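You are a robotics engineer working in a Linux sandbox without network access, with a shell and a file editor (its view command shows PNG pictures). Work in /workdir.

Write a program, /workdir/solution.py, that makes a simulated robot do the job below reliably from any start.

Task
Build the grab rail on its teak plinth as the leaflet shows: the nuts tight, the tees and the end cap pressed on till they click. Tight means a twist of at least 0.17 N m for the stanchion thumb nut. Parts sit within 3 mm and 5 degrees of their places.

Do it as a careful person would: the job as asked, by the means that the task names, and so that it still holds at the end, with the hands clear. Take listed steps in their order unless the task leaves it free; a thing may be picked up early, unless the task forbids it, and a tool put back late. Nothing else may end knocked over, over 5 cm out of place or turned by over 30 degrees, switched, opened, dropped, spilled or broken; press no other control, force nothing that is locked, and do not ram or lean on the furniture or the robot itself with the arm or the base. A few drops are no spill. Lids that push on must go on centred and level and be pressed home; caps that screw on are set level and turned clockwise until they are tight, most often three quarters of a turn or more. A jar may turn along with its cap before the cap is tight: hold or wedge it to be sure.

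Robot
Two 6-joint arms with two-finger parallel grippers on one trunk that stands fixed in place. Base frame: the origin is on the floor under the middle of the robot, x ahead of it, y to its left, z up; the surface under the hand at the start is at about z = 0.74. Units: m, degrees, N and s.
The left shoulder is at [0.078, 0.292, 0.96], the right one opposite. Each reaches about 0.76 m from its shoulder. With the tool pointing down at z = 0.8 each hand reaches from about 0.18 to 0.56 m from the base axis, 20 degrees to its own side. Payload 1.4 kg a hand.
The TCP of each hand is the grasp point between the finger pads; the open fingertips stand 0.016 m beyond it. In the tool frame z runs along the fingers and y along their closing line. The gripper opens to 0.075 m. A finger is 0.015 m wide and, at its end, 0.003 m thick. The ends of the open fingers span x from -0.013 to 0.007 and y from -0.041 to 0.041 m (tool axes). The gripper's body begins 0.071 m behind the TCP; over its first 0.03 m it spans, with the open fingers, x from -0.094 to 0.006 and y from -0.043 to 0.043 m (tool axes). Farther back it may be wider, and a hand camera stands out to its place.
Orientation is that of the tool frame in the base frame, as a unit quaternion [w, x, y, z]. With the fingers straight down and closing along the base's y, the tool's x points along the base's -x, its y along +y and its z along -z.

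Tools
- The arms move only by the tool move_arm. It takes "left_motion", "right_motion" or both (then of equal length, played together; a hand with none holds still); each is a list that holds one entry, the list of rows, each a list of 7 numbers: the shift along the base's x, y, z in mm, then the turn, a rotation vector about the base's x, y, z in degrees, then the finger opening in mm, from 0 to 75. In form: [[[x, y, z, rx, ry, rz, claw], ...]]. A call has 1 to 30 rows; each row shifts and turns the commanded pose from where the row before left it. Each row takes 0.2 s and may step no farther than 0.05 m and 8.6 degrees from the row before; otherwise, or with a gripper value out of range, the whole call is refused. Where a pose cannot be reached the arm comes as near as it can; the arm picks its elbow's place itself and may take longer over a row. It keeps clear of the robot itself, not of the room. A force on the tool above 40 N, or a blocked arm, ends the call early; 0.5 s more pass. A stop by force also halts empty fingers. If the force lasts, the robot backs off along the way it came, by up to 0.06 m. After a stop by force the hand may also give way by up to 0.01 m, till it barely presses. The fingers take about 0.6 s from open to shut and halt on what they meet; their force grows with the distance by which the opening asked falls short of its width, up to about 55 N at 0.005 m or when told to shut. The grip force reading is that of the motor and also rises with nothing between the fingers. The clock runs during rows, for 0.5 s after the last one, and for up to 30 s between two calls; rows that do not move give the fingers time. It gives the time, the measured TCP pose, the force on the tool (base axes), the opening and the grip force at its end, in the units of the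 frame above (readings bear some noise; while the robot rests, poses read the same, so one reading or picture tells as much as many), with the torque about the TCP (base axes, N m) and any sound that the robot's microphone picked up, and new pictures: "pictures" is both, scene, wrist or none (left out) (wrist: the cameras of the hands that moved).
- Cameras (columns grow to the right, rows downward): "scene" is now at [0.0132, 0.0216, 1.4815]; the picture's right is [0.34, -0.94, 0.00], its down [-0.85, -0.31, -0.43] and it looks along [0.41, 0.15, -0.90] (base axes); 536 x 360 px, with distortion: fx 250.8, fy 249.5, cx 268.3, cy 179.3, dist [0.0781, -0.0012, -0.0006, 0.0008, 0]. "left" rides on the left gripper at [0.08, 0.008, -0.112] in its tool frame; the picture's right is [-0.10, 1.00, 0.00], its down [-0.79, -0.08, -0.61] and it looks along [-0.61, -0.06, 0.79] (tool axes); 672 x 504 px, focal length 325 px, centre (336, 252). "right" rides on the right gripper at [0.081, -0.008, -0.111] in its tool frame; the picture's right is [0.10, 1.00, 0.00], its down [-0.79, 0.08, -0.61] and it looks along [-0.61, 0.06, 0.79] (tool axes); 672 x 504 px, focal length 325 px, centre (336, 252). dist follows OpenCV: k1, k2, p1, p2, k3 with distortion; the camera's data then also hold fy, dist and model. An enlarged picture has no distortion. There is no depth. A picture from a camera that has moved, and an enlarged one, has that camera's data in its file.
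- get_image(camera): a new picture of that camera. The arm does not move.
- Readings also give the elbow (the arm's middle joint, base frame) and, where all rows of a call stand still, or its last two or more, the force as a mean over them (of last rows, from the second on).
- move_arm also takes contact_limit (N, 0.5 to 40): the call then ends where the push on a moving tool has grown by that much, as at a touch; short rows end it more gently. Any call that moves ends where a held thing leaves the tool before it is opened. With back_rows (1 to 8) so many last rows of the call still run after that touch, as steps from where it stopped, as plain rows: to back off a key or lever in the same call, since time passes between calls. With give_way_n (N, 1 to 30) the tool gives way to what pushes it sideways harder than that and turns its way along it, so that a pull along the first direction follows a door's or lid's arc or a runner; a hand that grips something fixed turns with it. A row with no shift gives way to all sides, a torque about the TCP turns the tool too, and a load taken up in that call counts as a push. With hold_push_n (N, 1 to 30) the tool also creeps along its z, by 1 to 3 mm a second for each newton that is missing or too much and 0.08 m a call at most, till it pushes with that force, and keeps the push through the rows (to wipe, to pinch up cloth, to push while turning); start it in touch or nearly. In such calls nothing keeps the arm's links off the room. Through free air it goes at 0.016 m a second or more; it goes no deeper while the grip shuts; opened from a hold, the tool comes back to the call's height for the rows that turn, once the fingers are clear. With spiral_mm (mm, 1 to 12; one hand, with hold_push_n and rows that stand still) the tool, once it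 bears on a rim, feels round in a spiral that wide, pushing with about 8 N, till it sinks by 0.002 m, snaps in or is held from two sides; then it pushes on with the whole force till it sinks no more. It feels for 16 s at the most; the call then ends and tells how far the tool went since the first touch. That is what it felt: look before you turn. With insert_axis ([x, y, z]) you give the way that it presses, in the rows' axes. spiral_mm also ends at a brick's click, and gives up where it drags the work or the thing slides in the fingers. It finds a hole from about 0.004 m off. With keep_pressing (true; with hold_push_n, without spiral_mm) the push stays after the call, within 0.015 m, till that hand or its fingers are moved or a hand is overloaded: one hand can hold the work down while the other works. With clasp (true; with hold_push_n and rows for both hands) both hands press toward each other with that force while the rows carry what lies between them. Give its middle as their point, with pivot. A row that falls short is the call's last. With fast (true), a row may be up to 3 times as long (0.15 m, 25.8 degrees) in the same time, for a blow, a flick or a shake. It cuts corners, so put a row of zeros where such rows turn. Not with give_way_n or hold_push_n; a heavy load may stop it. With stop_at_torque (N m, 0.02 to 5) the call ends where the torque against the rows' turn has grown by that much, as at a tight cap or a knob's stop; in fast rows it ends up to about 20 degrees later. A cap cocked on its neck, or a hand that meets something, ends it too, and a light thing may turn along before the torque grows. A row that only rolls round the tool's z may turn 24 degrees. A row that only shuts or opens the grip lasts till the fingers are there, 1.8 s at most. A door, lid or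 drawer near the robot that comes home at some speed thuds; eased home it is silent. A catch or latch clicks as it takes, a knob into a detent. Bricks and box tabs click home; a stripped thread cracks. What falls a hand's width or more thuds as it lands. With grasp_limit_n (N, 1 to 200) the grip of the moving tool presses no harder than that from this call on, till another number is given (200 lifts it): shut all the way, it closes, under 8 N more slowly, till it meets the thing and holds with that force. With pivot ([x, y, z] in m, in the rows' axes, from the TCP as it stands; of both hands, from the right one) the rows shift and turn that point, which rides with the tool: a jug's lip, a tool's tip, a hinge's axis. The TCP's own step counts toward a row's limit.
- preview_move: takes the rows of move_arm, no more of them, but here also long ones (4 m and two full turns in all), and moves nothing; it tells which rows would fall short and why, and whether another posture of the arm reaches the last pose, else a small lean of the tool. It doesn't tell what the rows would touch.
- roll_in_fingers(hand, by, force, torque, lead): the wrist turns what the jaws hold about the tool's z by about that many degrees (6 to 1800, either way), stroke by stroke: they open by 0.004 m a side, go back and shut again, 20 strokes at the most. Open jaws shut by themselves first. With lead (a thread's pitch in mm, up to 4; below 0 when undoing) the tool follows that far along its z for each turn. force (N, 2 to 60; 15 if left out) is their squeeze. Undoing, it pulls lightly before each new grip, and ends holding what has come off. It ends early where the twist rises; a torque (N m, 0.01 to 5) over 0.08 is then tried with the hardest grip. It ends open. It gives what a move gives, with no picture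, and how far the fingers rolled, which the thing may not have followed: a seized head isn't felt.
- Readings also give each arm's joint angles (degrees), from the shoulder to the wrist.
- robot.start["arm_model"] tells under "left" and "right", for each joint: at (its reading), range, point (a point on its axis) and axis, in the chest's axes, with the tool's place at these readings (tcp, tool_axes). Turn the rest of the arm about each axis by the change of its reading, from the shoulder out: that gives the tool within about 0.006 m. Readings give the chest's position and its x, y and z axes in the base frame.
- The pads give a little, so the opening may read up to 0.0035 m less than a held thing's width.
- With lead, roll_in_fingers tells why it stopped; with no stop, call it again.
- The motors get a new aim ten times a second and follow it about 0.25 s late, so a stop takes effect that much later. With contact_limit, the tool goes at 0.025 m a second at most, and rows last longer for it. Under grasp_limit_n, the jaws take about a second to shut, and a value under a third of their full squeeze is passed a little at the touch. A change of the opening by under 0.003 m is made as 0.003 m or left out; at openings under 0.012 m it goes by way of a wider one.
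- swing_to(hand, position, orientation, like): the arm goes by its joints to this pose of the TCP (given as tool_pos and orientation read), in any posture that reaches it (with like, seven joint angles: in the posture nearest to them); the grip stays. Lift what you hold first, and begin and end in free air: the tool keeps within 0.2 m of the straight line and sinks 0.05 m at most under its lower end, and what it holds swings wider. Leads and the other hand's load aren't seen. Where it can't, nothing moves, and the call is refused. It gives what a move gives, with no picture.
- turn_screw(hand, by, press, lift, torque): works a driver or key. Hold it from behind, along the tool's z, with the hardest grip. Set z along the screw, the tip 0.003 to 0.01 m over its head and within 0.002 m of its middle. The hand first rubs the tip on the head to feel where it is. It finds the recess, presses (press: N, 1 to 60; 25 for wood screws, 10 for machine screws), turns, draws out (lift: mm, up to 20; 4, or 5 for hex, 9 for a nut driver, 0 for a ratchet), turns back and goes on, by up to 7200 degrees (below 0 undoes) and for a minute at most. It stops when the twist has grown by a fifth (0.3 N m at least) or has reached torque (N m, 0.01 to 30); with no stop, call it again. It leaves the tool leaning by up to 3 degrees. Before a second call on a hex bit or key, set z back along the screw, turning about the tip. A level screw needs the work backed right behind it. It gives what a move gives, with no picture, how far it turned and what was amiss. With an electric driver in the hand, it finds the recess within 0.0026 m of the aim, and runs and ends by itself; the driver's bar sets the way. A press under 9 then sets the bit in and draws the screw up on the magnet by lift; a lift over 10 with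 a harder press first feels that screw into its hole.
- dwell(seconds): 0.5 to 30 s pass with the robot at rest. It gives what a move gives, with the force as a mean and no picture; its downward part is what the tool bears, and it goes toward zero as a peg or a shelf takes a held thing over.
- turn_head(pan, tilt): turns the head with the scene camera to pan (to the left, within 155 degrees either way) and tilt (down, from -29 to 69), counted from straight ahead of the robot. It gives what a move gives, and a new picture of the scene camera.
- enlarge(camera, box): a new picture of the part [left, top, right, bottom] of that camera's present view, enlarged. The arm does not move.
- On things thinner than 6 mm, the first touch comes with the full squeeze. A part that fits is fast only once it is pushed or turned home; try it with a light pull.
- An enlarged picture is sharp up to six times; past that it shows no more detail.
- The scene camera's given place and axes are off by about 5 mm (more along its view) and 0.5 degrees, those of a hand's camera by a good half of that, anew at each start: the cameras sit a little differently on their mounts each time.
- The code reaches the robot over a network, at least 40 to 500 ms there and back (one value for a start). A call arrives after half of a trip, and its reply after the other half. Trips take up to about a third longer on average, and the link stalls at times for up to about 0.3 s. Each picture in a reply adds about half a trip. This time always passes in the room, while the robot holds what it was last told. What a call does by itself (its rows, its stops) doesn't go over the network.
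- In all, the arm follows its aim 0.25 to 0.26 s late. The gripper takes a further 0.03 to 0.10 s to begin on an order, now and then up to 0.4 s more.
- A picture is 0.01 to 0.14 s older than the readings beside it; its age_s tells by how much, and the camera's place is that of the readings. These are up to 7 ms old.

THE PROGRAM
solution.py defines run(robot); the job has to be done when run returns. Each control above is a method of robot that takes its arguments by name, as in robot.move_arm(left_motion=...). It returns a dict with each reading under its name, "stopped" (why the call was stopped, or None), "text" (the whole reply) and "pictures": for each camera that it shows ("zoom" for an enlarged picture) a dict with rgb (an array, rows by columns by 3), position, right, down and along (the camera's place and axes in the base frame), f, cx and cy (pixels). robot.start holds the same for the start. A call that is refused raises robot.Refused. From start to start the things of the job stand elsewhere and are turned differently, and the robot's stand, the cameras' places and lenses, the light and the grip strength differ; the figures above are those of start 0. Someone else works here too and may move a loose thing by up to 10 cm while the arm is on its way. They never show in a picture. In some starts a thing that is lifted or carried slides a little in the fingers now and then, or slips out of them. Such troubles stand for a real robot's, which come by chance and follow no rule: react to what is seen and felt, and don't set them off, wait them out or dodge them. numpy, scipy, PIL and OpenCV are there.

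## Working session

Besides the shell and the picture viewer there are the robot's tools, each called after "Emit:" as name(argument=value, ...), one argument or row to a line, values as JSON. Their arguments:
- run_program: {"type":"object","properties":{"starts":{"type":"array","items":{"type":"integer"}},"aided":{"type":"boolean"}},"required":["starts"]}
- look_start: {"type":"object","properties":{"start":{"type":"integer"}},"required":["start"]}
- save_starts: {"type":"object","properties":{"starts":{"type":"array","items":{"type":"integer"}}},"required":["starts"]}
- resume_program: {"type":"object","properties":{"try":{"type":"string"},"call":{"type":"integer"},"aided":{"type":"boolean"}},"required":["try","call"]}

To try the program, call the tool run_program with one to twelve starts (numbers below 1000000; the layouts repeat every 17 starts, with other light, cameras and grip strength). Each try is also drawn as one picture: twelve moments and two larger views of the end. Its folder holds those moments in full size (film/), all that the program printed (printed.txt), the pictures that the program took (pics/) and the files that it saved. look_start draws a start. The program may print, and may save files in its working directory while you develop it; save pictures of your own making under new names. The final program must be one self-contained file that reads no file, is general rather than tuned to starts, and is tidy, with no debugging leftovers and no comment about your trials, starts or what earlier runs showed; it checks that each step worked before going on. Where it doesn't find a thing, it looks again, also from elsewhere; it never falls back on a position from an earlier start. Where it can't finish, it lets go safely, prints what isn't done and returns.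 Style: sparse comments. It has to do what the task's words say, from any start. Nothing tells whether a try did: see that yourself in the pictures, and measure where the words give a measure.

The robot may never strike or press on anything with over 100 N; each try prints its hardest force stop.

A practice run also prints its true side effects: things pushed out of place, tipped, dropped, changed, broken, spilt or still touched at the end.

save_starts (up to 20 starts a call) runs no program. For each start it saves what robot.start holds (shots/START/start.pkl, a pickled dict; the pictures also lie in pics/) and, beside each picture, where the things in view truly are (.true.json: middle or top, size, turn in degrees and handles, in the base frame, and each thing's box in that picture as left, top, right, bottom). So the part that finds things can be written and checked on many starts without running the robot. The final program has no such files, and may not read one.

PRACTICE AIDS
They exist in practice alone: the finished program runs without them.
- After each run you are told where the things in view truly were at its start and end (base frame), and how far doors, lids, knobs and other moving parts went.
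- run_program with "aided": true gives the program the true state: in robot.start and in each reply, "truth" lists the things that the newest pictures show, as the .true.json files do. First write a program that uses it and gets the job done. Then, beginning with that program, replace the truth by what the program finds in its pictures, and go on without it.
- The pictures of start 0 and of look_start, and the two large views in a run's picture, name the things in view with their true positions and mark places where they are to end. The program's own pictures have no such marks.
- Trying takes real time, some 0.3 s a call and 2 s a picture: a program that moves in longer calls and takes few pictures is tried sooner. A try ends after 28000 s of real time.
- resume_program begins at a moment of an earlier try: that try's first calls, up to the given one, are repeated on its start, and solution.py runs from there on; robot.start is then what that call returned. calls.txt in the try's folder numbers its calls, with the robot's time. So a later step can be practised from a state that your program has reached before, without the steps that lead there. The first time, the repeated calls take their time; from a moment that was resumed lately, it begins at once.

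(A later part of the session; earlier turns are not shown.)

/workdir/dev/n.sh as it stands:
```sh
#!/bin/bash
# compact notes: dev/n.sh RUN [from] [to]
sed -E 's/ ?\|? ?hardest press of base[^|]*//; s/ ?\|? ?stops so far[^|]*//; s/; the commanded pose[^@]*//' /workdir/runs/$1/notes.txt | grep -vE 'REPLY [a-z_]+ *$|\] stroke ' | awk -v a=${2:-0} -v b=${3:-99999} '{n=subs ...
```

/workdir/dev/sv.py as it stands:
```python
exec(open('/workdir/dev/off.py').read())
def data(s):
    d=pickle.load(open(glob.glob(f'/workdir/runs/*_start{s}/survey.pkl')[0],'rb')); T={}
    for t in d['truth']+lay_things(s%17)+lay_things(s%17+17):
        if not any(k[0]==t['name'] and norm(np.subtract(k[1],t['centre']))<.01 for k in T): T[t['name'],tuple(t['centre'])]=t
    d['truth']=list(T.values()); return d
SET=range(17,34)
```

```bash
cd /workdir && cat src/d_arm.py; cat dev/harness.py
```

```text
# ---------------------------------------------------------------- arms

JOINTS = [0, 1, 3, 4, 5, 6]
UPRIGHT = np.array([0, 0, 90, 90, 90, 0]) * DEG
SMALL = 40 * MM
STIFFNESS = np.array([80, 80, 80, 20, 15, 15])
DEAD_BAND = np.array([0.24, 0.6, 0.42, 0.37, 0.44, 0.34]) * DEG
# Calibration of an arm: joint offsets, joint play, sag under load, camera mount, arm base.
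CALIBRATION = np.r_[[0] * 6, np.array([0.2, 0.1, 0.1, 0.1, 0.12, 0.14]) * DEG, np.array([0.03, 0.03, 0.4]) * DEG, [0] * 12]
CALIBRATION_SPREAD = np.r_[[2 * DEG] * 6, [0.08 * DEG] * 6, np.array([0.06, 0.06, 0.3]) * DEG,
                           2 * MM, 2 * MM, 3.5 * MM, [0.3 * DEG] * 3, [1.5 * MM] * 3, [0.2 * DEG] * 3]


def from_quaternion(w, x, y, z):
    return Rotation.from_quat([x, y, z, w]).as_matrix()


class Arm:
    """Kinematics of one arm. Joint angles are those that the motors read; poses are true ones."""

    def __init__(self, name, start):
        model, chest = start['arm_model'][name], np.array(start['chest position'])
        self.name = name
        self.limits = np.radians(model['range'])[JOINTS].T
        self.set_zero(np.radians(model['at'])[JOINTS], np.array(model['axis'])[JOINTS], np.array(model['point'])[JOINTS] + chest,
                      pose(model['tcp'] + chest, Rotation.from_matrix(np.array(model['tool_axes']).T).as_matrix()))
        self.lens = View(start['pictures'][name])
        self.mount = inv(self.home) @ self.lens.pose
        self.q = self.zero
        home, axes, points = self.chain(UPRIGHT)
        self.set_zero(UPRIGHT, axes, points, home)
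        self.calibration = CALIBRATION.copy()
        self.hold()
        self.motion, self.sides, self.lag, self.run_ups = np.zeros(6), np.ones(6), np.zeros(6), 0
        self.claw, self.width = 75.0, start[name + '_width'] / MM
        self.force, self.torque = np.zeros(3), np.zeros(3)
        self.load, self.busy, self.way_out = None, False, EZ
        self.weight, self.weight_at, self.drift = 0.0, np.zeros(3), np.zeros(6)

    def hold(self):
        """Takes the present pose for the commanded one, which is about right after a stop."""
        self.aim, self.command, self.in_step = self.q.copy(), self.chain(self.q)[0], False

    def set_zero(self, zero, axes, points, home):
        self.zero, self.axes, self.points, self.home = zero, axes / np.linalg.norm(axes, axis=1)[:, None], points, home
        self.screws = np.zeros((6, 4, 4))
        for screw, axis, point in zip(self.screws, self.axes, points):
            screw[:3, :3], screw[:3, 3] = np.cross(np.eye(3), axis), np.cross(point, axis)
        self.wrist = np.r_[points[5, :2], points[4, 2]]

    def chain(self, q):
        """Tool pose, joint axes and joint points of an ideal arm."""
        angle = (q - self.zero)[..., None, None]
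        steps = np.eye(4) + np.sin(angle) * self.screws + (1 - np.cos(angle)) * (self.screws @ self.screws)
        for i in range(1, 6):
            steps[..., i, :, :] = steps[..., i - 1, :, :] @ steps[..., i, :, :]
        axes = (steps[..., :3, :3] @ self.axes[..., None])[..., 0]
        points = (steps[..., :3, :3] @ self.points[..., None])[..., 0] + steps[..., :3, 3]
        return steps[..., 5, :, :] @ self.home, axes, points

    def jacobian(self, q, point):
        _, axes, points = self.chain(q)
        return np.vstack([np.cross(axes, point - points).T, axes.T])

    def bend(self, q, motion, calibration):
        """True minus read joint angles."""
        T, axes, points = self.chain(q + calibration[:6])
        masses = [(1.3, (points[..., 1, :] + points[..., 2, :]) / 2), (1.0, (points[..., 2, :] + points[..., 3, :]) / 2),
                  (0.45, points[..., 4, :]), (0.4, points[..., 5, :]), (0.6, points[..., 5, :] + 0.04 * T[..., :3, 2])]
        torque = np.zeros(q.shape)
        for last, (mass, centre) in enumerate(masses, 2):
            arm = centre[..., None, :] - points
            torque[..., :last] += 9.8 * mass * (axes[..., 1] * arm[..., 0] - axes[..., 0] * arm[..., 1])[..., :last]
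        sag = np.r_[0, calibration[12:15], calibration[14], 0]
        return calibration[:6] + calibration[6:12] * np.clip(torque / 0.12 - motion, -1, 1) + sag * torque

    def true_chain(self, q, motion=0.0, calibration=None):
        calibration = self.calibration if calibration is None else calibration
        T, _, points = self.chain(q + self.bend(q, motion, calibration))
        base = shift(*self.points[0]) @ twist(calibration[21:]) @ shift(*-self.points[0])
        return base @ T, apply(base, points)

    def tool(self):
        return self.true_chain(self.q, self.motion)[0]

    def camera_mount(self, calibration=None):
        return self.mount @ twist((self.calibration if calibration is None else calibration)[15:21])

    def camera(self, calibration=None):
        return self.true_chain(self.q, self.motion, calibration)[0] @ self.camera_mount(calibration)

    def solve(self, T, motion=0.0):
        """Joint angles for tool poses; NaN where the arm is too short."""
        T = shift(*self.points[0]) @ inv(twist(self.calibration[21:])) @ shift(*-self.points[0]) @ T @ inv(self.home)
        wrist = T[..., :3, :3] @ self.wrist + T[..., :3, 3] - self.points[0]
        azimuth = np.arctan2(wrist[..., 1], wrist[..., 0])
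        rows = (T[..., 0, :3] + 1j * T[..., 1, :3]) * np.exp(-1j * azimuth)[..., None]
        R = np.stack([rows.real, rows.imag, T[..., 2, :3]], -2)
        pitch, lean = np.arctan2(R[..., 0, 2], R[..., 2, 2]), -np.arcsin(np.clip(R[..., 1, 2], -1, 1))
        roll = np.arctan2(R[..., 1, 0], R[..., 1, 1])
        # In the arm's plane, points are complex numbers: height + i * reach.
        shoulder, elbow, knuckle, end = ((p - self.points[0]) @ (1j, 0, 1) for p in (*self.points[1:4], self.wrist))
        span = wrist[..., 2] + 1j * np.hypot(wrist[..., 0], wrist[..., 1]) - (end - knuckle) * np.exp(1j * pitch) - shoulder
        upper, fore = elbow - shoulder, knuckle - elbow
        cosine = (abs(span) ** 2 - abs(upper) ** 2 - abs(fore) ** 2) / (2 * abs(upper) * abs(fore))
        fold = np.arccos(np.where(abs(cosine) < 1, cosine, np.nan)) - np.angle(fore / upper)
        lift = np.angle(span * np.conj(upper + fore * np.exp(1j * fold)))
        q = UPRIGHT + np.stack([azimuth * self.axes[0, 2], lift, fold, wrap(pitch - lift - fold, 2 * math.pi),
                                lean * self.axes[4, 0], roll * self.axes[5, 2]], -1)
        return q - self.bend(q - self.calibration[:6], motion, self.calibration)

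    def room(self, q):
        """Degrees left to the nearest joint limit or to a stretched elbow."""
        low = np.r_[self.limits[0, :2], 17 * DEG, self.limits[0, 3:]]
        return np.nan_to_num(np.minimum(q - low, self.limits[1] - q).min(-1) / DEG, nan=-99)

    def read(self, reply):
        q = np.radians(reply[self.name + '_joint angles'])[JOINTS]
        T = self.chain(q)[0]
        weight = np.repeat([1 / (0.1 * MM), 1 / (0.04 * DEG)], 3)
        J = self.jacobian(q, T[:3, 3]) * weight[:, None]
        error = gap(T, pose(reply[self.name + '_tool_pos'], from_quaternion(*reply[self.name + '_orientation']))) * weight
        self.follow(q + np.linalg.solve(J.T @ J + np.eye(6) / (0.03 * DEG) ** 2, J.T @ error))
        self.width = reply[self.name + '_width'] / MM
        self.force, self.torque = np.array(reply[self.name + '_ft_force']), np.array(reply[self.name + '_ft_torque'])

    def follow(self, q):
        """Keeps track of the side of its play on which each joint lies."""
        self.motion = np.clip(self.motion + (q - self.q) / np.maximum(self.calibration[6:12], 0.05 * DEG), -1, 1)
        self.q = q

    def middle(self):
        """The angles that give the present pose with each joint in the middle of its play."""
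        return self.q + self.bend(self.q, self.motion, self.calibration) - self.bend(self.q, 0.0, self.calibration)

    def lead(self, path):
        """Aims that make the joints follow a path, in spite of friction and play."""
        side, last, sides = np.zeros(6), self.middle(), []
        for q in path:
            side = np.where(np.abs(q - last) > 0.04 * DEG, np.sign(q - last), side)
            last = np.where(np.abs(q - last) > 0.04 * DEG, q, last)
            sides.append(side)
        sides = np.array(sides)
        return np.where(sides == 0, self.q + np.clip(self.aim - self.q, -DEAD_BAND, DEAD_BAND), self.aims(path, sides))

    def aims(self, q, sides):
        aims = q + self.bend(q, 0.0, self.calibration) - self.bend(q, sides, self.calibration) + sides * DEAD_BAND
        if self.load:
            T, axes, points = self.chain(q)
            lever = (T @ np.r_[self.weight_at, 1])[..., None, :3] - points
            aims += self.weight * np.cross(axes, lever)[..., 2] / STIFFNESS
        return aims

    def steps(self, waypoints, length, angle):
        """Joint waypoints cut into steps of at most this many mm and degrees."""
        path = []
        for a, b in zip(waypoints[:-1], waypoints[1:]):
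            T = self.chain(np.linspace(a, b, 9))[0]
            moves = np.array([gap(A, B) for A, B in zip(T[:-1], T[1:])])
            count = max(8 * np.linalg.norm(moves[:, :3], axis=1).max() / (length * MM),
                        8 * np.linalg.norm(moves[:, 3:], axis=1).max() / (angle * DEG), np.abs(b - a).max() / (1.6 * angle * DEG))
            path += list(np.linspace(a, b, math.ceil(count + 1e-6) + 1)[1:])


class Body:
    """The calls to the robot, with both arms' readings and commanded poses kept up to date."""

    def __init__(self, robot):
        self.robot = robot
        self.arms = self.left, self.right = Arm('left', robot.start), Arm('right', robot.start)
        self.heard = ''
        self.heed(robot.start)

    def heed(self, reply):
        for arm in self.arms:
            arm.read(reply)
        self.heard += ' '.join(line for line in reply['text'].splitlines() if line.startswith(('sound', 'heard')))
        return reply

    def rows(self, arm, aims):
        """Rows in whole tenths of a mm, as the robot takes them, and the commanded pose that they end at."""
        command, rows = arm.command, []
        for T, opening in zip(arm.chain(aims[:, :6])[0], aims[:, 6]):
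            step = gap(command, T) / UNITS
            rows.append([*step[:3].round(1), *step[3:].round(2), opening])
            command = moved(command, rows[-1][:6] * UNITS)
        return np.array(rows), command

    def fit_rows(self, aims, stride):
        """Gives the arms' rows an opening, makes them equal in number, and splits those that are too long."""
        count = max(map(len, aims.values()))
        aims = {arm: np.vstack([rows] + [rows[-1]] * (count - len(rows))) for arm, rows in aims.items()}
        aims = {arm: rows if rows.shape[1] > 6 else np.c_[rows, [arm.claw] * count] for arm, rows in aims.items()}
        rows = np.array([self.rows(arm, rows)[0] for arm, rows in aims.items()]) / stride
        size = np.maximum(np.linalg.norm(rows[..., :3], axis=-1) / 48, np.linalg.norm(rows[..., 3:6], axis=-1) / 8.3).max(0)
        at = np.concatenate([k + np.linspace(0, 1, int(n) + 2)[1:] for k, n in enumerate(size)])
        return {arm: np.array([np.interp(at, np.arange(count + 1), column) for column in np.vstack([[*arm.aim, rows[0, 6]], rows]).T]).T
                for arm, rows in aims.items()}, len(at)

    def play(self, aims, **options):
        """Sends each arm's rows of aims (six angles, perhaps an opening); raises Stopped if the robot ends the call early."""
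        aims, count = self.fit_rows(aims, 3 if options.get('fast') else 1)
        for first in range(0, count, 30):
            part = {arm: rows[first:first + 30] for arm, rows in aims.items()}
            sent = {arm: self.rows(arm, rows) for arm, rows in part.items()}
            reply = self.robot.move_arm(**{arm.name + '_motion': [rows.tolist()] for arm, (rows, _) in sent.items()}, **options)
            for arm, rows in part.items():
                arm.claw = rows[-1, 6]
                if not reply['stopped']:
                    for aim in rows[:-1, :6] if np.abs(rows[:, :6] - arm.q).max() > 3 * DEG else []:
                        arm.follow(aim)
                    arm.aim, arm.command = rows[-1, :6], sent[arm][1]
            self.heed(reply)
            if reply['stopped']:
                for arm in part:
                    arm.hold()
                raise Stopped(reply['stopped'])
            for arm in part:
                # A row that falls short changes the commanded pose.
                if f'{arm.name} hand out of reach' in reply['text']:
                    self.regain_step(arm)

    def regain_step(self, arm):
        """Makes the commanded pose known again."""
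        arm.hold()
        x, y, z, w = Rotation.from_matrix(arm.command[:3, :3]).as_quat()
        with contextlib.suppress(self.robot.Refused):
            self.heed(self.robot.swing_to(hand=arm.name, position=arm.command[:3, 3].tolist(), orientation=[w, x, y, z]))
            arm.in_step = True

    def follow(self, arm, waypoints, length=42, angle=7, rest=0):
        path = arm.steps([arm.middle(), *waypoints], length, angle)
        aims = arm.lead(path)
        self.play({arm: np.vstack([aims] + [aims[-1]] * rest)})

    def look_at(self, arm, thing, margin=14 * MM):
        """A picture of a thing by a hand's camera; of a small thing, an enlarged one."""
        middle = apply(arm.tool() @ thing.grip if thing is arm.load else thing.pose, thing.shape.middle)
        return self.look(arm, middle, 0.85 * thing.shape.radius + margin) if thing.shape.radius < SMALL else self.look(arm)

    def look(self, arm, point=None, radius=0.0):
        """A picture of a hand's camera, or an enlarged one of all within a radius of a point."""
        if point is None:
            view = View(self.robot.get_image(camera=arm.name)['pictures'][arm.name])
        else:
            size, point = arm.lens.size, apply(inv(arm.camera()), point)
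            half = size * np.clip(arm.lens.f * radius / point[2] / size[1], 1 / 8, 1 / 2)
            centre = np.clip(arm.lens.project(point), half, size - half)
            view = View(self.robot.enlarge(camera=arm.name, box=[*map(int, centre - half), *map(int, centre + half)])['pictures']['zoom'])
        T = view.pose @ inv(arm.mount)
        now = arm.chain(arm.q)[0]
        J = arm.jacobian(arm.q, now[:3, 3])
        arm.follow(arm.q + np.linalg.solve(J.T @ J + 1e-4 * np.eye(6), J.T @ gap(now, T)))
        view.pose = arm.camera()
        return view
# dev only: loaded after the sources; truth-based survey, notes, fit pictures, checkpoints
import pickle,os,time,json,traceback
from PIL import Image
np.set_printoptions(precision=1,suppress=True,linewidth=200)
NAMES={'teak plinth':'plinth','stanchion pad':'pad','rail stanchion':'stanchion','stanchion thumb nut':'nut','tee fitting':'tee','rail end cap':'cap','leather grip':'grip','grab rail tube':'tube','tube rest':'rest','grab rail leaflet':'leaflet'}
def truth_pose(t):
    n=NAMES[t['name']]; c=np.array(t['centre']); sh=KINDS[n].shape
    if n in('tube','grip'): R=turn(EZ,t['yaw']+180)
    elif n=='tee' and t['tilt']>45: R=turn(EZ,t['yaw']-90)@turn(EY,90)
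    else: R=turn(EZ,wrap(t['yaw']+90,180))
    return pose(c-R[:3,:3]@sh.middle,R[:3,:3])
class Spy:
    def __init__(s,r): s.r=r; s.start=r.start; s.Refused=r.Refused; s.n=0; s.t=0; s.truth=[]; s.texts=[]
    def __getattr__(s,k):
        f=getattr(s.r,k)
        def g(**a):
            r=f(**a); s.n+=1; s.t=r.get('time',s.t); s.truth=r.get('truth',s.truth); s.last=r
            extra=[l for l in r['text'].split('\n') if l and not l.startswith(('time','left_','right_','left joints allow','right joints allow','chest','head','picture','stops so far','hardest press'))]
            if extra and k not in('get_image','enlarge'): note('REPLY',k,' | '.join(extra)[:300],'@',[f.name for f in traceback.extract_stack()[-6:-2]] if 'reach' in r['text'] else '')
            return r
        return g
SPY=None; LOG=open('notes.txt','w')
ALL=open('all.txt','w')
def note(*a):
    for f in (ALL,) if a[0].startswith('   ') else (ALL,LOG): print(f'[{SPY.n} {SPY.t:.0f}s]',*a,file=f,flush=True)
_Fit=Fit; os.makedirs('fits',exist_ok=True); _last=[None,None,0]
class Fit(_Fit):
    def __init__(s,view,frame,parts,spread,reaches,blockers=()):
        super().__init__(view,frame,parts,spread,reaches,blockers)
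        if _last[0] is not view: _last[0]=view; _last[1]=view.rgb.astype(np.uint8).copy(); _last[2]=SPY.n
        uv=view.project(apply(s.seen,s.points)); e=s.errors(s.x)
        for p,ee,ww in zip(uv,e,s.weight):
            cv2.circle(_last[1],tuple((p*16).astype(int)),16,(0,255,0) if ww>.3 and abs(ee)<2*s.scale else (255,0,255),-1,cv2.LINE_AA,4)
        Image.fromarray(_last[1]).save(f'fits/{_last[2]:04d}.jpg',quality=88)
        name=[k.name for k in KINDS.values() if k.shape is parts[0][0]]
        note('   fit',*name,'share %.2f n %.0f'%(s.share,s.count),s.x[:3]/MM,s.x[3:]/DEG)
def truth_survey(h):
    r=h.robot.turn_head(pan=5,tilt=58); T={}
    for t in h.robot.start.get('truth',[])+r['truth']: T[t['name'],tuple(np.round(t['centre'],2))]=t
    h.world.things=[Thing(NAMES[t['name']],truth_pose(t)) for t in T.values() if t['name'] in NAMES]
    for t in T.values():
        if t['name'].startswith(('teal','blue')):
            c=np.array(t['centre'])[:2]-(.085*t['name'].startswith('blue'),0); h.world.corner=c-(.07,-.813)
            h.world.clutter=[Shape([Solid(box((c[0]/MM-35,c[0]/MM+205),(c[1]/MM-88,c[1]/MM+88),(740,778)))])]
    if not h.world.all('rest'): h.world.things.append(Thing('rest',h.world.all('grip')[0].pose@shift(-.029,0,-.029)))
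    if not h.world.all('leaflet'): h.world.things.append(Thing('leaflet',h.world.all('rest')[0].pose@shift(.2,.04,0)))
    note('things',[t.name for t in h.world.things],h.world.corner*1e3)
    h.sight.calibrator.forget_place(h.world.plinth.pose,8,1)
def checkpoint(h,name):
    robot,h.robot=h.robot,None
    import copyreg
    ids={id(v):k for k,v in globals().items() if isinstance(v,(Shape,type))}; ids.update({id(v):'KINDS:'+k for k,v in KINDS.items()})
    class P(pickle.Pickler):
        def persistent_id(s,o): return ids.get(id(o))
    P(open(f'ck_{name}.pkl','wb')).dump((SPY.n,h)); h.robot=robot; note('CHECKPOINT',name,SPY.n)
def restore(path,robot):
    class U(pickle.Unpickler):
        def persistent_load(s,k): return KINDS[k[6:]] if k.startswith('KINDS:') else globals()[k]
    n,h=U(open(path,'rb')).load(); h.robot=robot; robot.n=n; return h
def nearest_truth(thing):
    c=[t for t in SPY.truth if NAMES.get(t['name'])==thing.name]
    return min(c,key=lambda t:norm(t['centre']-thing.middle)) if c else None
_measure=Hands.measure
def _m(h,arm,*a,**k):
    v=_measure(h,arm,*a,**k); P=nearest_truth(h.world.plinth)
    if P:
        ep=h.world.plinth.middle-P['centre']; t=arm.load and nearest_truth(arm.load)
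        if t: e=arm.load.middle-t['centre']; note('   TRUTH',arm.name,arm.load.name,'rel',(e-ep)/MM,'plinth',ep/MM,'yaw %.0f'%heading(-arm.tool()[:3,0]))
    return v
Hands.measure=_m
def nut_truth(n):
    t=nearest_truth(n); return t and ('%.1f'%((t['centre'][2]-TABLE)/MM),t['yaw'])
def resurvey(h):
    for a in h.arms: h.park(a)
    r=h.robot.turn_head(pan=5,tilt=58); w=h.world; keep=[t for t in w.things if t.seat is not None or t.name=='plinth']
    new=[Thing(NAMES[t['name']],truth_pose(t)) for t in r['truth'] if t['name'] in NAMES]
    new=[t for t in new if not any(k.name==t.name and norm(k.middle-t.middle)<(.2 if t.name=='plinth' else .015) for k in keep)]
    for n in('rest','leaflet'):
        if not any(t.name==n for t in new): new+=w.all(n)
    w.things=keep+new; note('things',[t.name for t in new])
LAG=open('lag.txt','w')
def lag_log(arm,k): print(arm.name[0],arm.load.name if arm.load else '-',arm.run_ups,*np.round(np.r_[arm.q/DEG,arm.sides,(arm.aim-arm.q)/DEG],3),file=LAG,flush=True)
def boot(robot,pattern):
    global SPY
    SPY=robot=Spy(robot); s=os.getcwd().split('start')[-1]
    return restore('/workdir/runs/'+pattern%s,robot)
def rel_truth(h,thing):
    t=nearest_truth(thing); P=nearest_truth(h.world.plinth)
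    return t and P and ((np.array(t['centre'])-P['centre'])/MM,t['yaw'],t.get('tilt'))
_restore=restore
def restore(path,robot):
    h=_restore(path,robot)
    for a in h.arms: a.__dict__.setdefault('busy',False)
    for t in h.world.all('tee'):
        if t.seat is not None: t.seat[2,3]=RAIL_HEIGHT*MM
    return h

_restore2=restore
def restore(path,robot):
    h=_restore2(path,robot); h.sight.__dict__.setdefault('sights',[EX,EZ]); [a.__dict__.setdefault('weight',0.) for a in h.arms]; return h

def staged(h,steps):
    try:
        for name,f in steps: f(); checkpoint(h,name)
    except BaseException:
        checkpoint(h,'fail'); raise

import traceback
def note_trouble(h,step,e):
    tb=traceback.extract_tb(e.__traceback__)
    note('TROUBLE',step.__name__,type(e).__name__,e,'@','>'.join(f.name for f in tb[1:]), tb[-1].lineno if not isinstance(e,Failed) else '')
_restore3=restore
def restore(path,robot):
    h=_restore3(path,robot); [a.__dict__.setdefault('way_out',EZ) for a in h.arms]
    for t in h.world.things: t.kind=KINDS[t.name]; t.shape=t.kind.shape
    return h
_restore4=restore
def restore(path,robot):
    h=_restore4(path,robot)
    for a in h.arms:
        if not hasattr(a,'lens'): a.lens=View(pickle.load(open('/workdir/shots/0/start.pkl','rb'))['pictures'][a.name])
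    return h
def record_zooms():
    _look=Body.look_at
    def look(h,arm,thing=None,*a):
        v=_look(h,arm,thing,*a)
        if thing is not None and thing.shape.radius<SMALL:
            h.world.settle(); h.target=thing; checkpoint(h,'z%d'%SPY.n); d=dict(vars(v)); d['rgb']=d['rgb'].astype(np.uint8)
            pickle.dump((arm.name,thing.pose,d,[d],nearest_truth(thing),nearest_truth(h.world.plinth)),open('z%d.pkl'%SPY.n,'wb'))
        return v
    Body.look_at=look
_restore5=restore
def restore(path,robot):
    h=_restore5(path,robot); h.world.__dict__.setdefault('skew',np.zeros(3)); return h
_restore6=restore
def restore(path,robot):
    h=_restore6(path,robot); [a.__dict__.setdefault('weight_at',np.zeros(3)) for a in h.arms]; return h
_restore7=restore
def restore(path,robot):
    h=_restore7(path,robot); [a.__dict__.setdefault('drift',np.zeros(6)) for a in h.arms]; return h
```

```bash
cd /workdir && ls runs | tail -30; cat dev/t.sh; for r in runs/04[5-9]* runs/05* runs/06*; do echo == $r; grep -hE "left the fingers|left the tool|leaves the tool|thud|slid" $r/notes.txt 2>/dev/null| cut -c1-200 | head; done; ls runs/056_start7
```

```text
041_start1
042_start1
043_start1
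044_start1
045_start1
046_start1
047_start1
048_start17
048_start18
048_start23
048_start25
048_start26
048_start29
048_start30
048_start31
049_start5
049_start8
050_start8
051_start5
052_start5
052_start7
053_start7
054_start7
055_start7
056_start7
057_start5
058_start5
059_start5
060_start5
061_start5
#!/bin/bash
# troubles only
for r in "$@"; do echo "== $r"; W=${W:-210} /workdir/dev/n.sh $r | grep -E 'TROUBLE|REPLY|RESULT' | grep -vE 'torque grew|heard: snap$'; done
== runs/045_start1
== runs/046_start1
== runs/047_start1
== runs/048_start17
== runs/048_start18
== runs/048_start23
== runs/048_start25
== runs/048_start26
== runs/048_start29
== runs/048_start30
== runs/048_start31
== runs/049_start5
== runs/049_start8
== runs/050_start8
== runs/051_start5
== runs/052_start5
[892 1748s] TROUBLE finish Failed the grip has slid off the middle @ finish 
== runs/052_start7
== runs/053_start7
== runs/054_start7
== runs/055_start7
== runs/056_start7
[315 592s] REPLY move_arm heard: thud | stopped in row 6 (left hand): the held thing left the tool; the commanded pose is now the measured one
[315 592s] TROUBLE set_tee Stopped stopped in row 6 (left hand): the held thing left the tool; the commanded pose is now the measured one @ set_tee>bring>travel>follow>play 
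== runs/057_start5
== runs/058_start5
== runs/059_start5
== runs/060_start5
== runs/061_start5
all.txt
calls.txt
ck_z265.pkl
ck_z267.pkl
ck_z269.pkl
ck_z276.pkl
ck_z279.pkl
ck_z282.pkl
ck_z288.pkl
ck_z291.pkl
ck_z293.pkl
ck_z295.pkl
ck_z307.pkl
ck_z309.pkl
film
film.png
fits
lag.txt
notes.txt
pics
printed.txt
solution.py
z265.pkl
z267.pkl
z269.pkl
z276.pkl
z279.pkl
z282.pkl
z288.pkl
z291.pkl
z293.pkl
z295.pkl
z307.pkl
z309.pkl
```

```bash
cd /workdir && W=200 dev/n.sh 056_start7 280 400 | head -60; cat runs/056_start7/printed.txt | tail -20; W=200 dev/t.sh 052_start7 052_start5 049_start8 049_start5
```

```text
[282 532s] CHECKPOINT z282 282
[282 532s] line_up 1 [-1.1 -0.5  6.4] [-0.2 -0.7  0.2]
[284 534s] ENTRY nut 5.0 0.1 [ 2.4 -0.4  2.7]
[288 536s] CHECKPOINT z288 288
[288 536s] LEFT nut [ 0.4  0.3  0.4 -0.9 -0.7  0. ]
[288 536s] sizes [('teak plinth', [0.28, 0.144, 0.046]), ('stanchion pad', [0.042, 0.132, 0.008]), ('rail stanchion', [0.038, 0.128, 0.066]), ('stanchion pad', [0.042, 0.132, 0.008]), ('rail stanchion
[291 547s] CHECKPOINT z291 291
[293 549s] CHECKPOINT z293 293
[295 552s] CHECKPOINT z295 295
[297 557s] pick tee [ 2.1 -0.2  0.9] [-5.   1.   2.3] [  12.1   49.1   99.3   19.8  118.8 -110.5]
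[298 559s] pick again [ 0.4 -1.1  0.5] [-1.5 -1.7  3.1]
[307 577s] CHECKPOINT z307 307
[309 580s] CHECKPOINT z309 309
[311 585s] pick tee [1.4 2.1 3.4] [0.7 0.8 1.6] [-4.8 56.2 66.5 49.5 93.5 30.1]
[312 587s] pick again [0.4 0.2 2.2] [-3.3 -1.3  0.3]
[315 592s] REPLY move_arm heard: thud | stopped in row 6 (left hand): the held thing left the tool
[315 592s] TROUBLE set_tee Stopped stopped in row 6 (left hand): the held thing left the tool@ set_tee>bring>travel>follow>play 
[326 598s] TROUBLE set_tee Missing the plinth is not to be seen @ recover>recover>survey>__init__>find_plinth 
  File "solution.py", line 8, in run
    h.attempt(h.set_tee,1,tries=2)
    ~~~~~~~~~^^^^^^^^^^^^^^^^^^^^^
  File "/workdir/src/h_work.py", line 30, in attempt
    self.recover()
    ~~~~~~~~~~~~^^
  File "/workdir/src/k_rail.py", line 283, in recover
    super().recover()
    ~~~~~~~~~~~~~~~^^
  File "/workdir/src/h_work.py", line 49, in recover
    self.survey()
    ~~~~~~~~~~~^^
  File "/workdir/src/h_work.py", line 12, in survey
    found = Survey(*scene_views(self.robot, pan, TILES), world)
  File "/workdir/src/f_survey.py", line 51, in __init__
    self.find_plinth(world.mounted())
    ~~~~~~~~~~~~~~~~^^^^^^^^^^^^^^^^^
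  File "/workdir/src/f_survey.py", line 151, in find_plinth
    raise Missing('the plinth is not to be seen')
<run_path>.Missing: the plinth is not to be seen
== 052_start7
[331 608s] TROUBLE fasten Failed the nut does not go on @ fasten>set_nut>enter 
[344 627s] REPLY move_arm stopped in row 8 (right hand): the force on the tool changed by as much as was asked
[415 736s] TROUBLE fasten Failed the nut does not go on @ fasten>set_nut>enter 
[428 758s] REPLY move_arm stopped in row 10 (right hand): the force on the tool changed by as much as was asked
[501 868s] TROUBLE fasten Failed the nut does not go on @ fasten>set_nut>enter 
[514 888s] REPLY move_arm stopped in row 11 (right hand): the force on the tool changed by as much as was asked
[584 997s] TROUBLE fasten Failed the nut does not go on @ fasten>set_nut>enter 
[597 1018s] REPLY move_arm stopped in row 10 (right hand): the force on the tool changed by as much as was asked
[670 1191s] TROUBLE fasten Failed no way to take the nut to its place @ fasten>set_nut>bring>fetch>plan 
[681 1200s] TROUBLE fasten Missing the plinth is not to be seen @ recover>recover>survey>__init__>find_plinth 
[690 1206s] TROUBLE fasten Missing the plinth is not to be seen @ recover>recover>survey>__init__>find_plinth 
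[699 1211s] TROUBLE fasten Missing the plinth is not to be seen @ recover>recover>survey>__init__>find_plinth 
[708 1217s] TROUBLE fasten Missing the plinth is not to be seen @ recover>recover>survey>__init__>find_plinth 
[717 1222s] TROUBLE fasten Missing the plinth is not to be seen @ recover>recover>survey>__init__>find_plinth 
== 052_start5
[196 356s] TROUBLE fasten Missing the nut is not where it was @ fasten>set_nut>bring>fetch>approach 
[299 575s] TROUBLE fasten Failed the right arm cannot reach @ fasten>set_nut>enter>line_up>run_up 
[312 596s] REPLY move_arm stopped in row 9 (right hand): the force on the tool changed by as much as was asked
[576 1136s] TROUBLE set_tee Missing the plinth is not where it was @ set_tee>enter>_m>measure 
[589 1154s] REPLY move_arm stopped in row 1 (right hand): the force on the tool changed by as much as was asked
[760 1497s] TROUBLE thread_tube Failed the tube does not go through @ thread_tube>feed 
[802 1591s] TROUBLE thread_tube Failed the tube does not go through @ thread_tube>feed 
[892 1748s] RESULT 1.75 [  -0.  -123.   111.7]
[892 1748s] TROUBLE finish Failed the grip has slid off the middle @ finish 
[943 1830s] RESULT 1.375 [  -0.  -123.3  111.9]
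== 049_start8
[449 962s] REPLY move_arm the left forearm leant on something, up to 17 N| stopped in row 2 (left hand): the arm was blocked (forearm on something outside)
[449 962s] TROUBLE set_tee Stopped stopped in row 2 (left hand): the arm was blocked (forearm on something outside)@ set_tee>bring>fetch>put_down>run_up>play 
[463 988s] REPLY move_arm| stopped in row 10 (left hand): the force on the tool changed by as much as was asked
[487 1030s] REPLY move_arm the left forearm leant on something, up to 23 N
[488 1034s] REPLY move_arm the left forearm leant on something, up to 43 N| stopped in row 13 (left hand): the force on the tool passed its limit at 40 N (the readings are from after the stop)
[488 1034s] TROUBLE set_tee Stopped stopped in row 13 (left hand): the force on the tool passed its limit at 40 N (the readings are from after the stop)@ set_tee>bring>fetch>put_down>advance>play 
[489 1035s] REPLY swing_to the left forearm leant on something, up to 5 N
[528 1107s] REPLY move_arm the left forearm leant on something, up to 23 N
[529 1110s] REPLY move_arm the left forearm leant on something, up to 40 N| stopped in row 14 (left hand): the force on the tool passed its limit at 40 N (the readings are from after the stop)
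[529 1110s] TROUBLE set_tee Stopped stopped in row 14 (left hand): the force on the tool passed its limit at 40 N (the readings are from after the stop)@ set_tee>bring>fetch>put_down>advance>play 
[530 1111s] REPLY swing_to the left forearm leant on something, up to 6 N
[577 1192s] REPLY move_arm| stopped in row 4 (left hand): the force on the tool passed its limit at 84 N (the readings are from after the stop)
[577 1192s] TROUBLE set_tee Stopped stopped in row 4 (left hand): the force on the tool passed its limit at 84 N (the readings are from after the stop)@ set_tee>bring>fetch>put_down>run_up>play 
[591 1216s] REPLY move_arm| stopped in row 11 (left hand): the force on the tool changed by as much as was asked
[712 1434s] TROUBLE thread_tube Missing the tube is not where it was @ thread_tube>start_tube>bring>fetch>approach 
[821 1633s] TROUBLE thread_tube Failed the tube does not go through @ thread_tube>feed 
[899 1781s] RESULT 0.0 [   0.1 -123.3  112.2]
== 049_start5
[64 104s] TROUBLE lay Missing the pad is not where it was @ lay>bring>fetch>pick 
[166 252s] TROUBLE fasten Missing the fingers did not close on the nut @ fasten>set_nut>bring>fetch>pick 
[177 260s] TROUBLE fasten Missing the plinth is not to be seen @ recover>recover>survey>__init__>find_plinth 
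[197 289s] TROUBLE fasten Missing the nut is not in the fingers as it should be @ fasten>set_nut>bring>fetch>pick 
[208 297s] TROUBLE fasten Missing the plinth is not to be seen @ recover>recover>survey>__init__>find_plinth 
[217 303s] TROUBLE fasten Missing the plinth is not to be seen @ recover>recover>survey>__init__>find_plinth 
[226 308s] TROUBLE fasten Missing the plinth is not to be seen @ recover>recover>survey>__init__>find_plinth 
```

View /workdir/runs/056_start7/film.png

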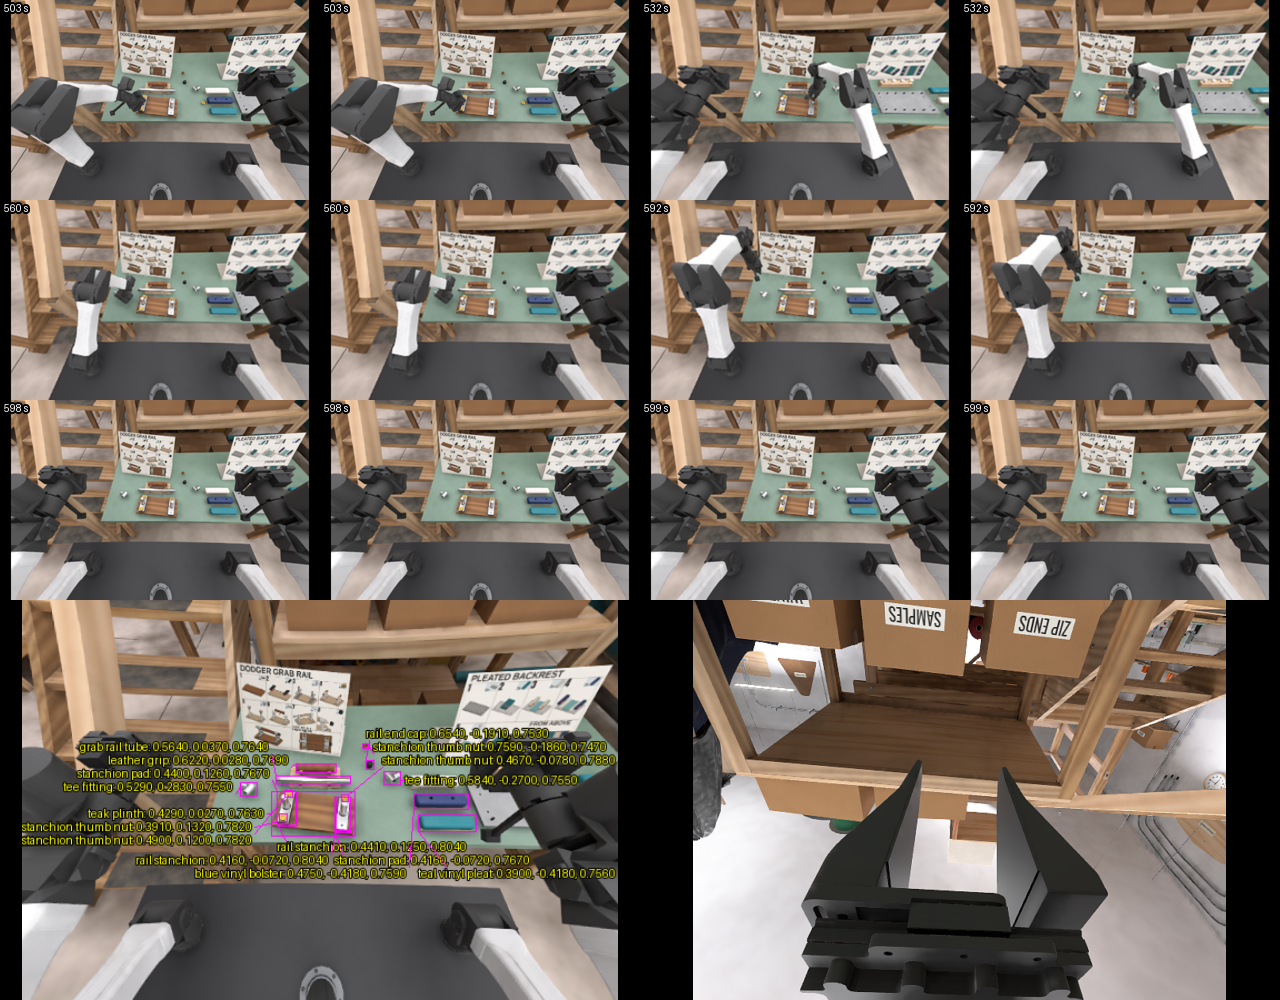

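```bash
cd /workdir && cat dev/sv2.py; tail -12 runs/056_start7/calls.txt | cut -c1-150; python3 dev/sv2.py 056_start7 326 z309 2>&1 | tail -20
```

```text
exec(open('/workdir/dev/off.py').read())
def survey_of(run,last_call,ck):
    h=load(ck); 
    for t in h.world.things: t.kind=KINDS[t.name]; t.shape=t.kind.shape
    for a in h.arms: a.q=PARK.copy(); a.load=None; a.claw=75
    whole=view_of(run,last_call-6); views=[view_of(run,c) for c in range(last_call-5,last_call+1)]
    s=Survey.__new__(Survey)
    try: s.__init__(whole,views,h.world)
    except Failed as e: print('FAILED',e)
    return h,s
if __name__=='__main__':
    h,s=survey_of(sys.argv[1],int(sys.argv[2]),sys.argv[3])
    top=s.top.rgb.clip(0,255).astype(np.uint8)
    m=np.zeros_like(top); m[s.colour['warm']]=(200,90,0); m[s.colour['gold']]=(255,255,0); m[s.colour['wood']&~s.colour['warm']]=(120,60,60); m[s.colour['table']]=(0,120,0); m[s.colour['grey']]=(150,150,150); m[~s.open]//=2
    print([(t.name,(t.middle/MM).round()) for t in s.things])
    sheet([top,m],2)
315 592.0 s move_arm
316 592.8 s swing_to
317 593.8 s move_arm
318 594.6 s move_arm
319 597.4 s move_arm
320 598.5 s turn_head
321 598.6 s enlarge
322 598.7 s enlarge
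323 598.8 s enlarge
324 598.9 s enlarge
325 599.0 s enlarge
326 599.1 s enlarge
Traceback (most recent call last):
  File "/workdir/dev/sv2.py", line 12, in <module>
    h,s=survey_of(sys.argv[1],int(sys.argv[2]),sys.argv[3])
        ~~~~~~~~~^^^^^^^^^^^^^^^^^^^^^^^^^^^^^^^^^^^^^^^^^^
  File "/workdir/dev/sv2.py", line 3, in survey_of
    h=load(ck);
  File "<string>", line 33, in load
FileNotFoundError: [Errno 2] No such file or directory: '/workdir/runs/z309'
```

```bash
cd /workdir && python3 dev/sv2.py 056_start7 326 056_start7/ck_z309.pkl 2>&1 | tail -20; cat dev/off.py; cat dev/t_survey.py | head -50
```

```text
[('plinth', array([434.,  22., 766.])), ('pad', array([422., -78., 767.])), ('pad', array([447., 121., 767.])), ('stanchion', array([447., 121., 804.])), ('stanchion', array([422., -78., 804.])), ('nut', array([471., -84., 788.])), ('nut', array([397., 127., 782.])), ('nut', array([496., 114., 782.])), ('leaflet', array([847., 106., 872.])), ('tube', array([573.,  29., 763.])), ('grip', array([632.,  20., 769.])), ('rest', array([603.,  23., 756.])), ('nut', array([ 771., -198.,  747.])), ('tee', array([ 592., -282.,  755.])), ('tee', array([537., 280., 755.])), ('cap', array([ 664., -202.,  753.]))]
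# offline world from a saved start
exec(open('/workdir/dev/v.py').read())
sys.path.insert(0,'/workdir/dev'); from lay import things as lay_things
_h=open('/workdir/dev/harness.py').read(); exec(_h[_h.index('NAMES='):_h.index('class Spy')])
def note(*a): pass
def lag_log(*a): pass
class Dummy:
    def __init__(s,st): s.start=st
def offline(s):
    st=pickle.load(open(f'/workdir/shots/{s}/start.pkl','rb')); h=Hands(Dummy(st))
    T={}
    for k in (s,s+17):
        for t in lay_things(k): T[t['name'],tuple(np.round(t['centre'],2))]=t
    h.world.things=[Thing(NAMES[t['name']],truth_pose(t)) for t in T.values() if t['name'] in NAMES]
    for t in T.values():
        if t['name'].startswith(('teal','blue')):
            c=np.array(t['centre'])[:2]-(.085*t['name'].startswith('blue'),0); h.world.corner=c-(.07,-.813)
            h.world.clutter=[Shape([Solid(box((c[0]/MM-35,c[0]/MM+205),(c[1]/MM-88,c[1]/MM+88),(740,778)))])]
    if not h.world.all('rest'): h.world.things.append(Thing('rest',h.world.all('grip')[0].pose@shift(-.029,0,-.029)))
    if not h.world.all('leaflet'): h.world.things.append(Thing('leaflet',h.world.all('rest')[0].pose@shift(.2,.04,0)))
    for a in h.arms: a.q=PARK.copy(); a.aim=PARK.copy(); a.width=75
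    return h
def mount(h,names):
    for name,z in (('pad',23),('stanchion',31),('tee',RAIL_HEIGHT)):
        if name in names:
            h.world.things=[t for t in h.world.things if t.name!=name]
            for side in SIDES:
                t=Thing(name,FLAT); t.seat=shift(0,side*.1,z*MM); h.world.things.append(t)
    h.world.settle()
def load(path):
    class U(pickle.Unpickler):
        def persistent_load(s,k): return KINDS[k[6:]] if k.startswith('KINDS:') else globals()[k]
    return U(open('/workdir/runs/'+path,'rb')).load()[1]
def built(s,names=('pad','stanchion','tee')):
    h=offline(s); h.__class__=Job; w=h.world
    if w.plinth.pose[0,3]<.29:
        dx=min(.298,w.all('rest')[0].pose[0,3]-.052-.072+.03)-w.plinth.pose[0,3]; w.plinth.pose=pose((w.plinth.pose[0,3]+dx,w.plinth.pose[1,3],TABLE))
        for n in('rest','tube','grip'): w.all(n)[0].pose[0,3]+=.02
    w.all('leaflet')[0].pose=pose((w.corner[0]+.47,w.plinth.pose[1,3]+.0,TABLE))
    w.things=[t for t in w.things if t.name!='nut']
    mount(h,names); return h
def replay(h,run,pic):
    """Puts the arm where a saved picture was taken; gives its view."""
    j=json.load(open(f'/workdir/runs/{run}/pics/{pic}.json')); j['rgb']=np.array(Image.open(f'/workdir/runs/{run}/pics/{pic}.png').convert('RGB')); v=View(j)
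    a=h.left if 'left' in pic else h.right; c=a.calibration; a.calibration=c*0; a.q=a.solve(v.pose@inv(a.mount)); a.calibration=c; a.motion=np.zeros(6); v.pose=a.camera(); return a,v
def pic_of(run,call):
    calls=[l.split() for l in open(f'/workdir/runs/{run}/calls.txt')]; calls=[int(c[0]) for c in calls if len(c)>3 and c[3] in('get_image','enlarge','turn_head')]
    files=sorted((f.split('/')[-1][:-4] for f in glob.glob(f'/workdir/runs/{run}/pics/*.png')),key=lambda f:int(f.split('_')[0]))
    return files[len(files)-len(calls)+calls.index(call)]
def view_of(run,call):
    pic=pic_of(run,call); j=json.load(open(f'/workdir/runs/{run}/pics/{pic}.json')); j['rgb']=np.array(Image.open(f'/workdir/runs/{run}/pics/{pic}.png').convert('RGB')); return View(j)
def crop(v,box,s,fits=()):
    im=cv2.resize(v.rgb.astype(np.uint8)[box[1]:box[3],box[0]:box[2]],None,fx=s,fy=s,interpolation=cv2.INTER_CUBIC)
    for fit in fits:
        uv=v.project(apply(fit.seen,fit.points)); e=fit.errors(fit.x)
        for p,ee,ww in zip(uv,e,fit.weight):
            cv2.circle(im,tuple((((p-box[:2]+.5)*s-.5)*16).astype(int)),28,(0,255,0) if ww>.3 and abs(ee)<2*fit.scale else (255,0,255),-1,cv2.LINE_AA,4)
    return im
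exec(open('/workdir/dev/sv.py').read())
LOGS=[]; import os
def note(*a): LOGS.append(a[1:])
ims=[]
for s in [int(x) for x in sys.argv[1:]] or SET:
    d=data(s); h=Hands(Dummy(d['start'])); LOGS.clear()
    for a,q in zip(h.arms,d['q']): a.q=q
    t0=time.time(); S=Survey(View(d['scene']),[View(t) for t in d['tiles']],h.world); o=f'{s} {time.time()-t0:.0f}s corner {(S.corner*1e3).round()} '
    n=0; os.makedirs('/workdir/worlds',exist_ok=True); pickle.dump(([(t.name,t.pose) for t in S.things],S.corner,[c.points for c in S.clutter]),open(f'/workdir/worlds/{s%17}.pkl','wb'))
    for t in d['truth']:
        if t['name'] in NAMES:
            c=[x for x in S.things if x.name==NAMES[t['name']]]; n+=1
            if not c: o+=' NO '+t['name']; continue
            x=min(c,key=lambda x:norm(x.middle-t['centre'])); e=(x.middle-t['centre'])/MM; T=truth_pose(t)
            per=resting(x.kind,x.pose)[1]; ang=wrap(heading(x.pose[:3,1])-heading(T[:3,1]),per) if per else 0
            if norm(e[:2])>4 or abs(e[2])>3 or abs(ang)>4: o+=f' {x.name} {e.round()} {ang:.0f}'
    print(o,'n',len(S.things),n,'clutter',len(S.clutter)); print('    ',' '.join(f'{n[:3]}:'+','.join('%.2f'%v for v in l[:2]) for n,l in LOGS))
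    im=S.top.rgb.clip(0,255).astype(np.uint8).copy()
    for sh,T,col in [(x.shape,x.pose,(255,0,255)) for x in S.things]+[(c,FLAT,(255,255,0)) for c in S.clutter]:
        cv2.drawContours(im,cv2.findContours(S.cover(sh,T,0).astype(np.uint8),0,1)[0],-1,col,2)
    ims.append(np.rot90(im))
sheet(ims,5,scale=.3)
```

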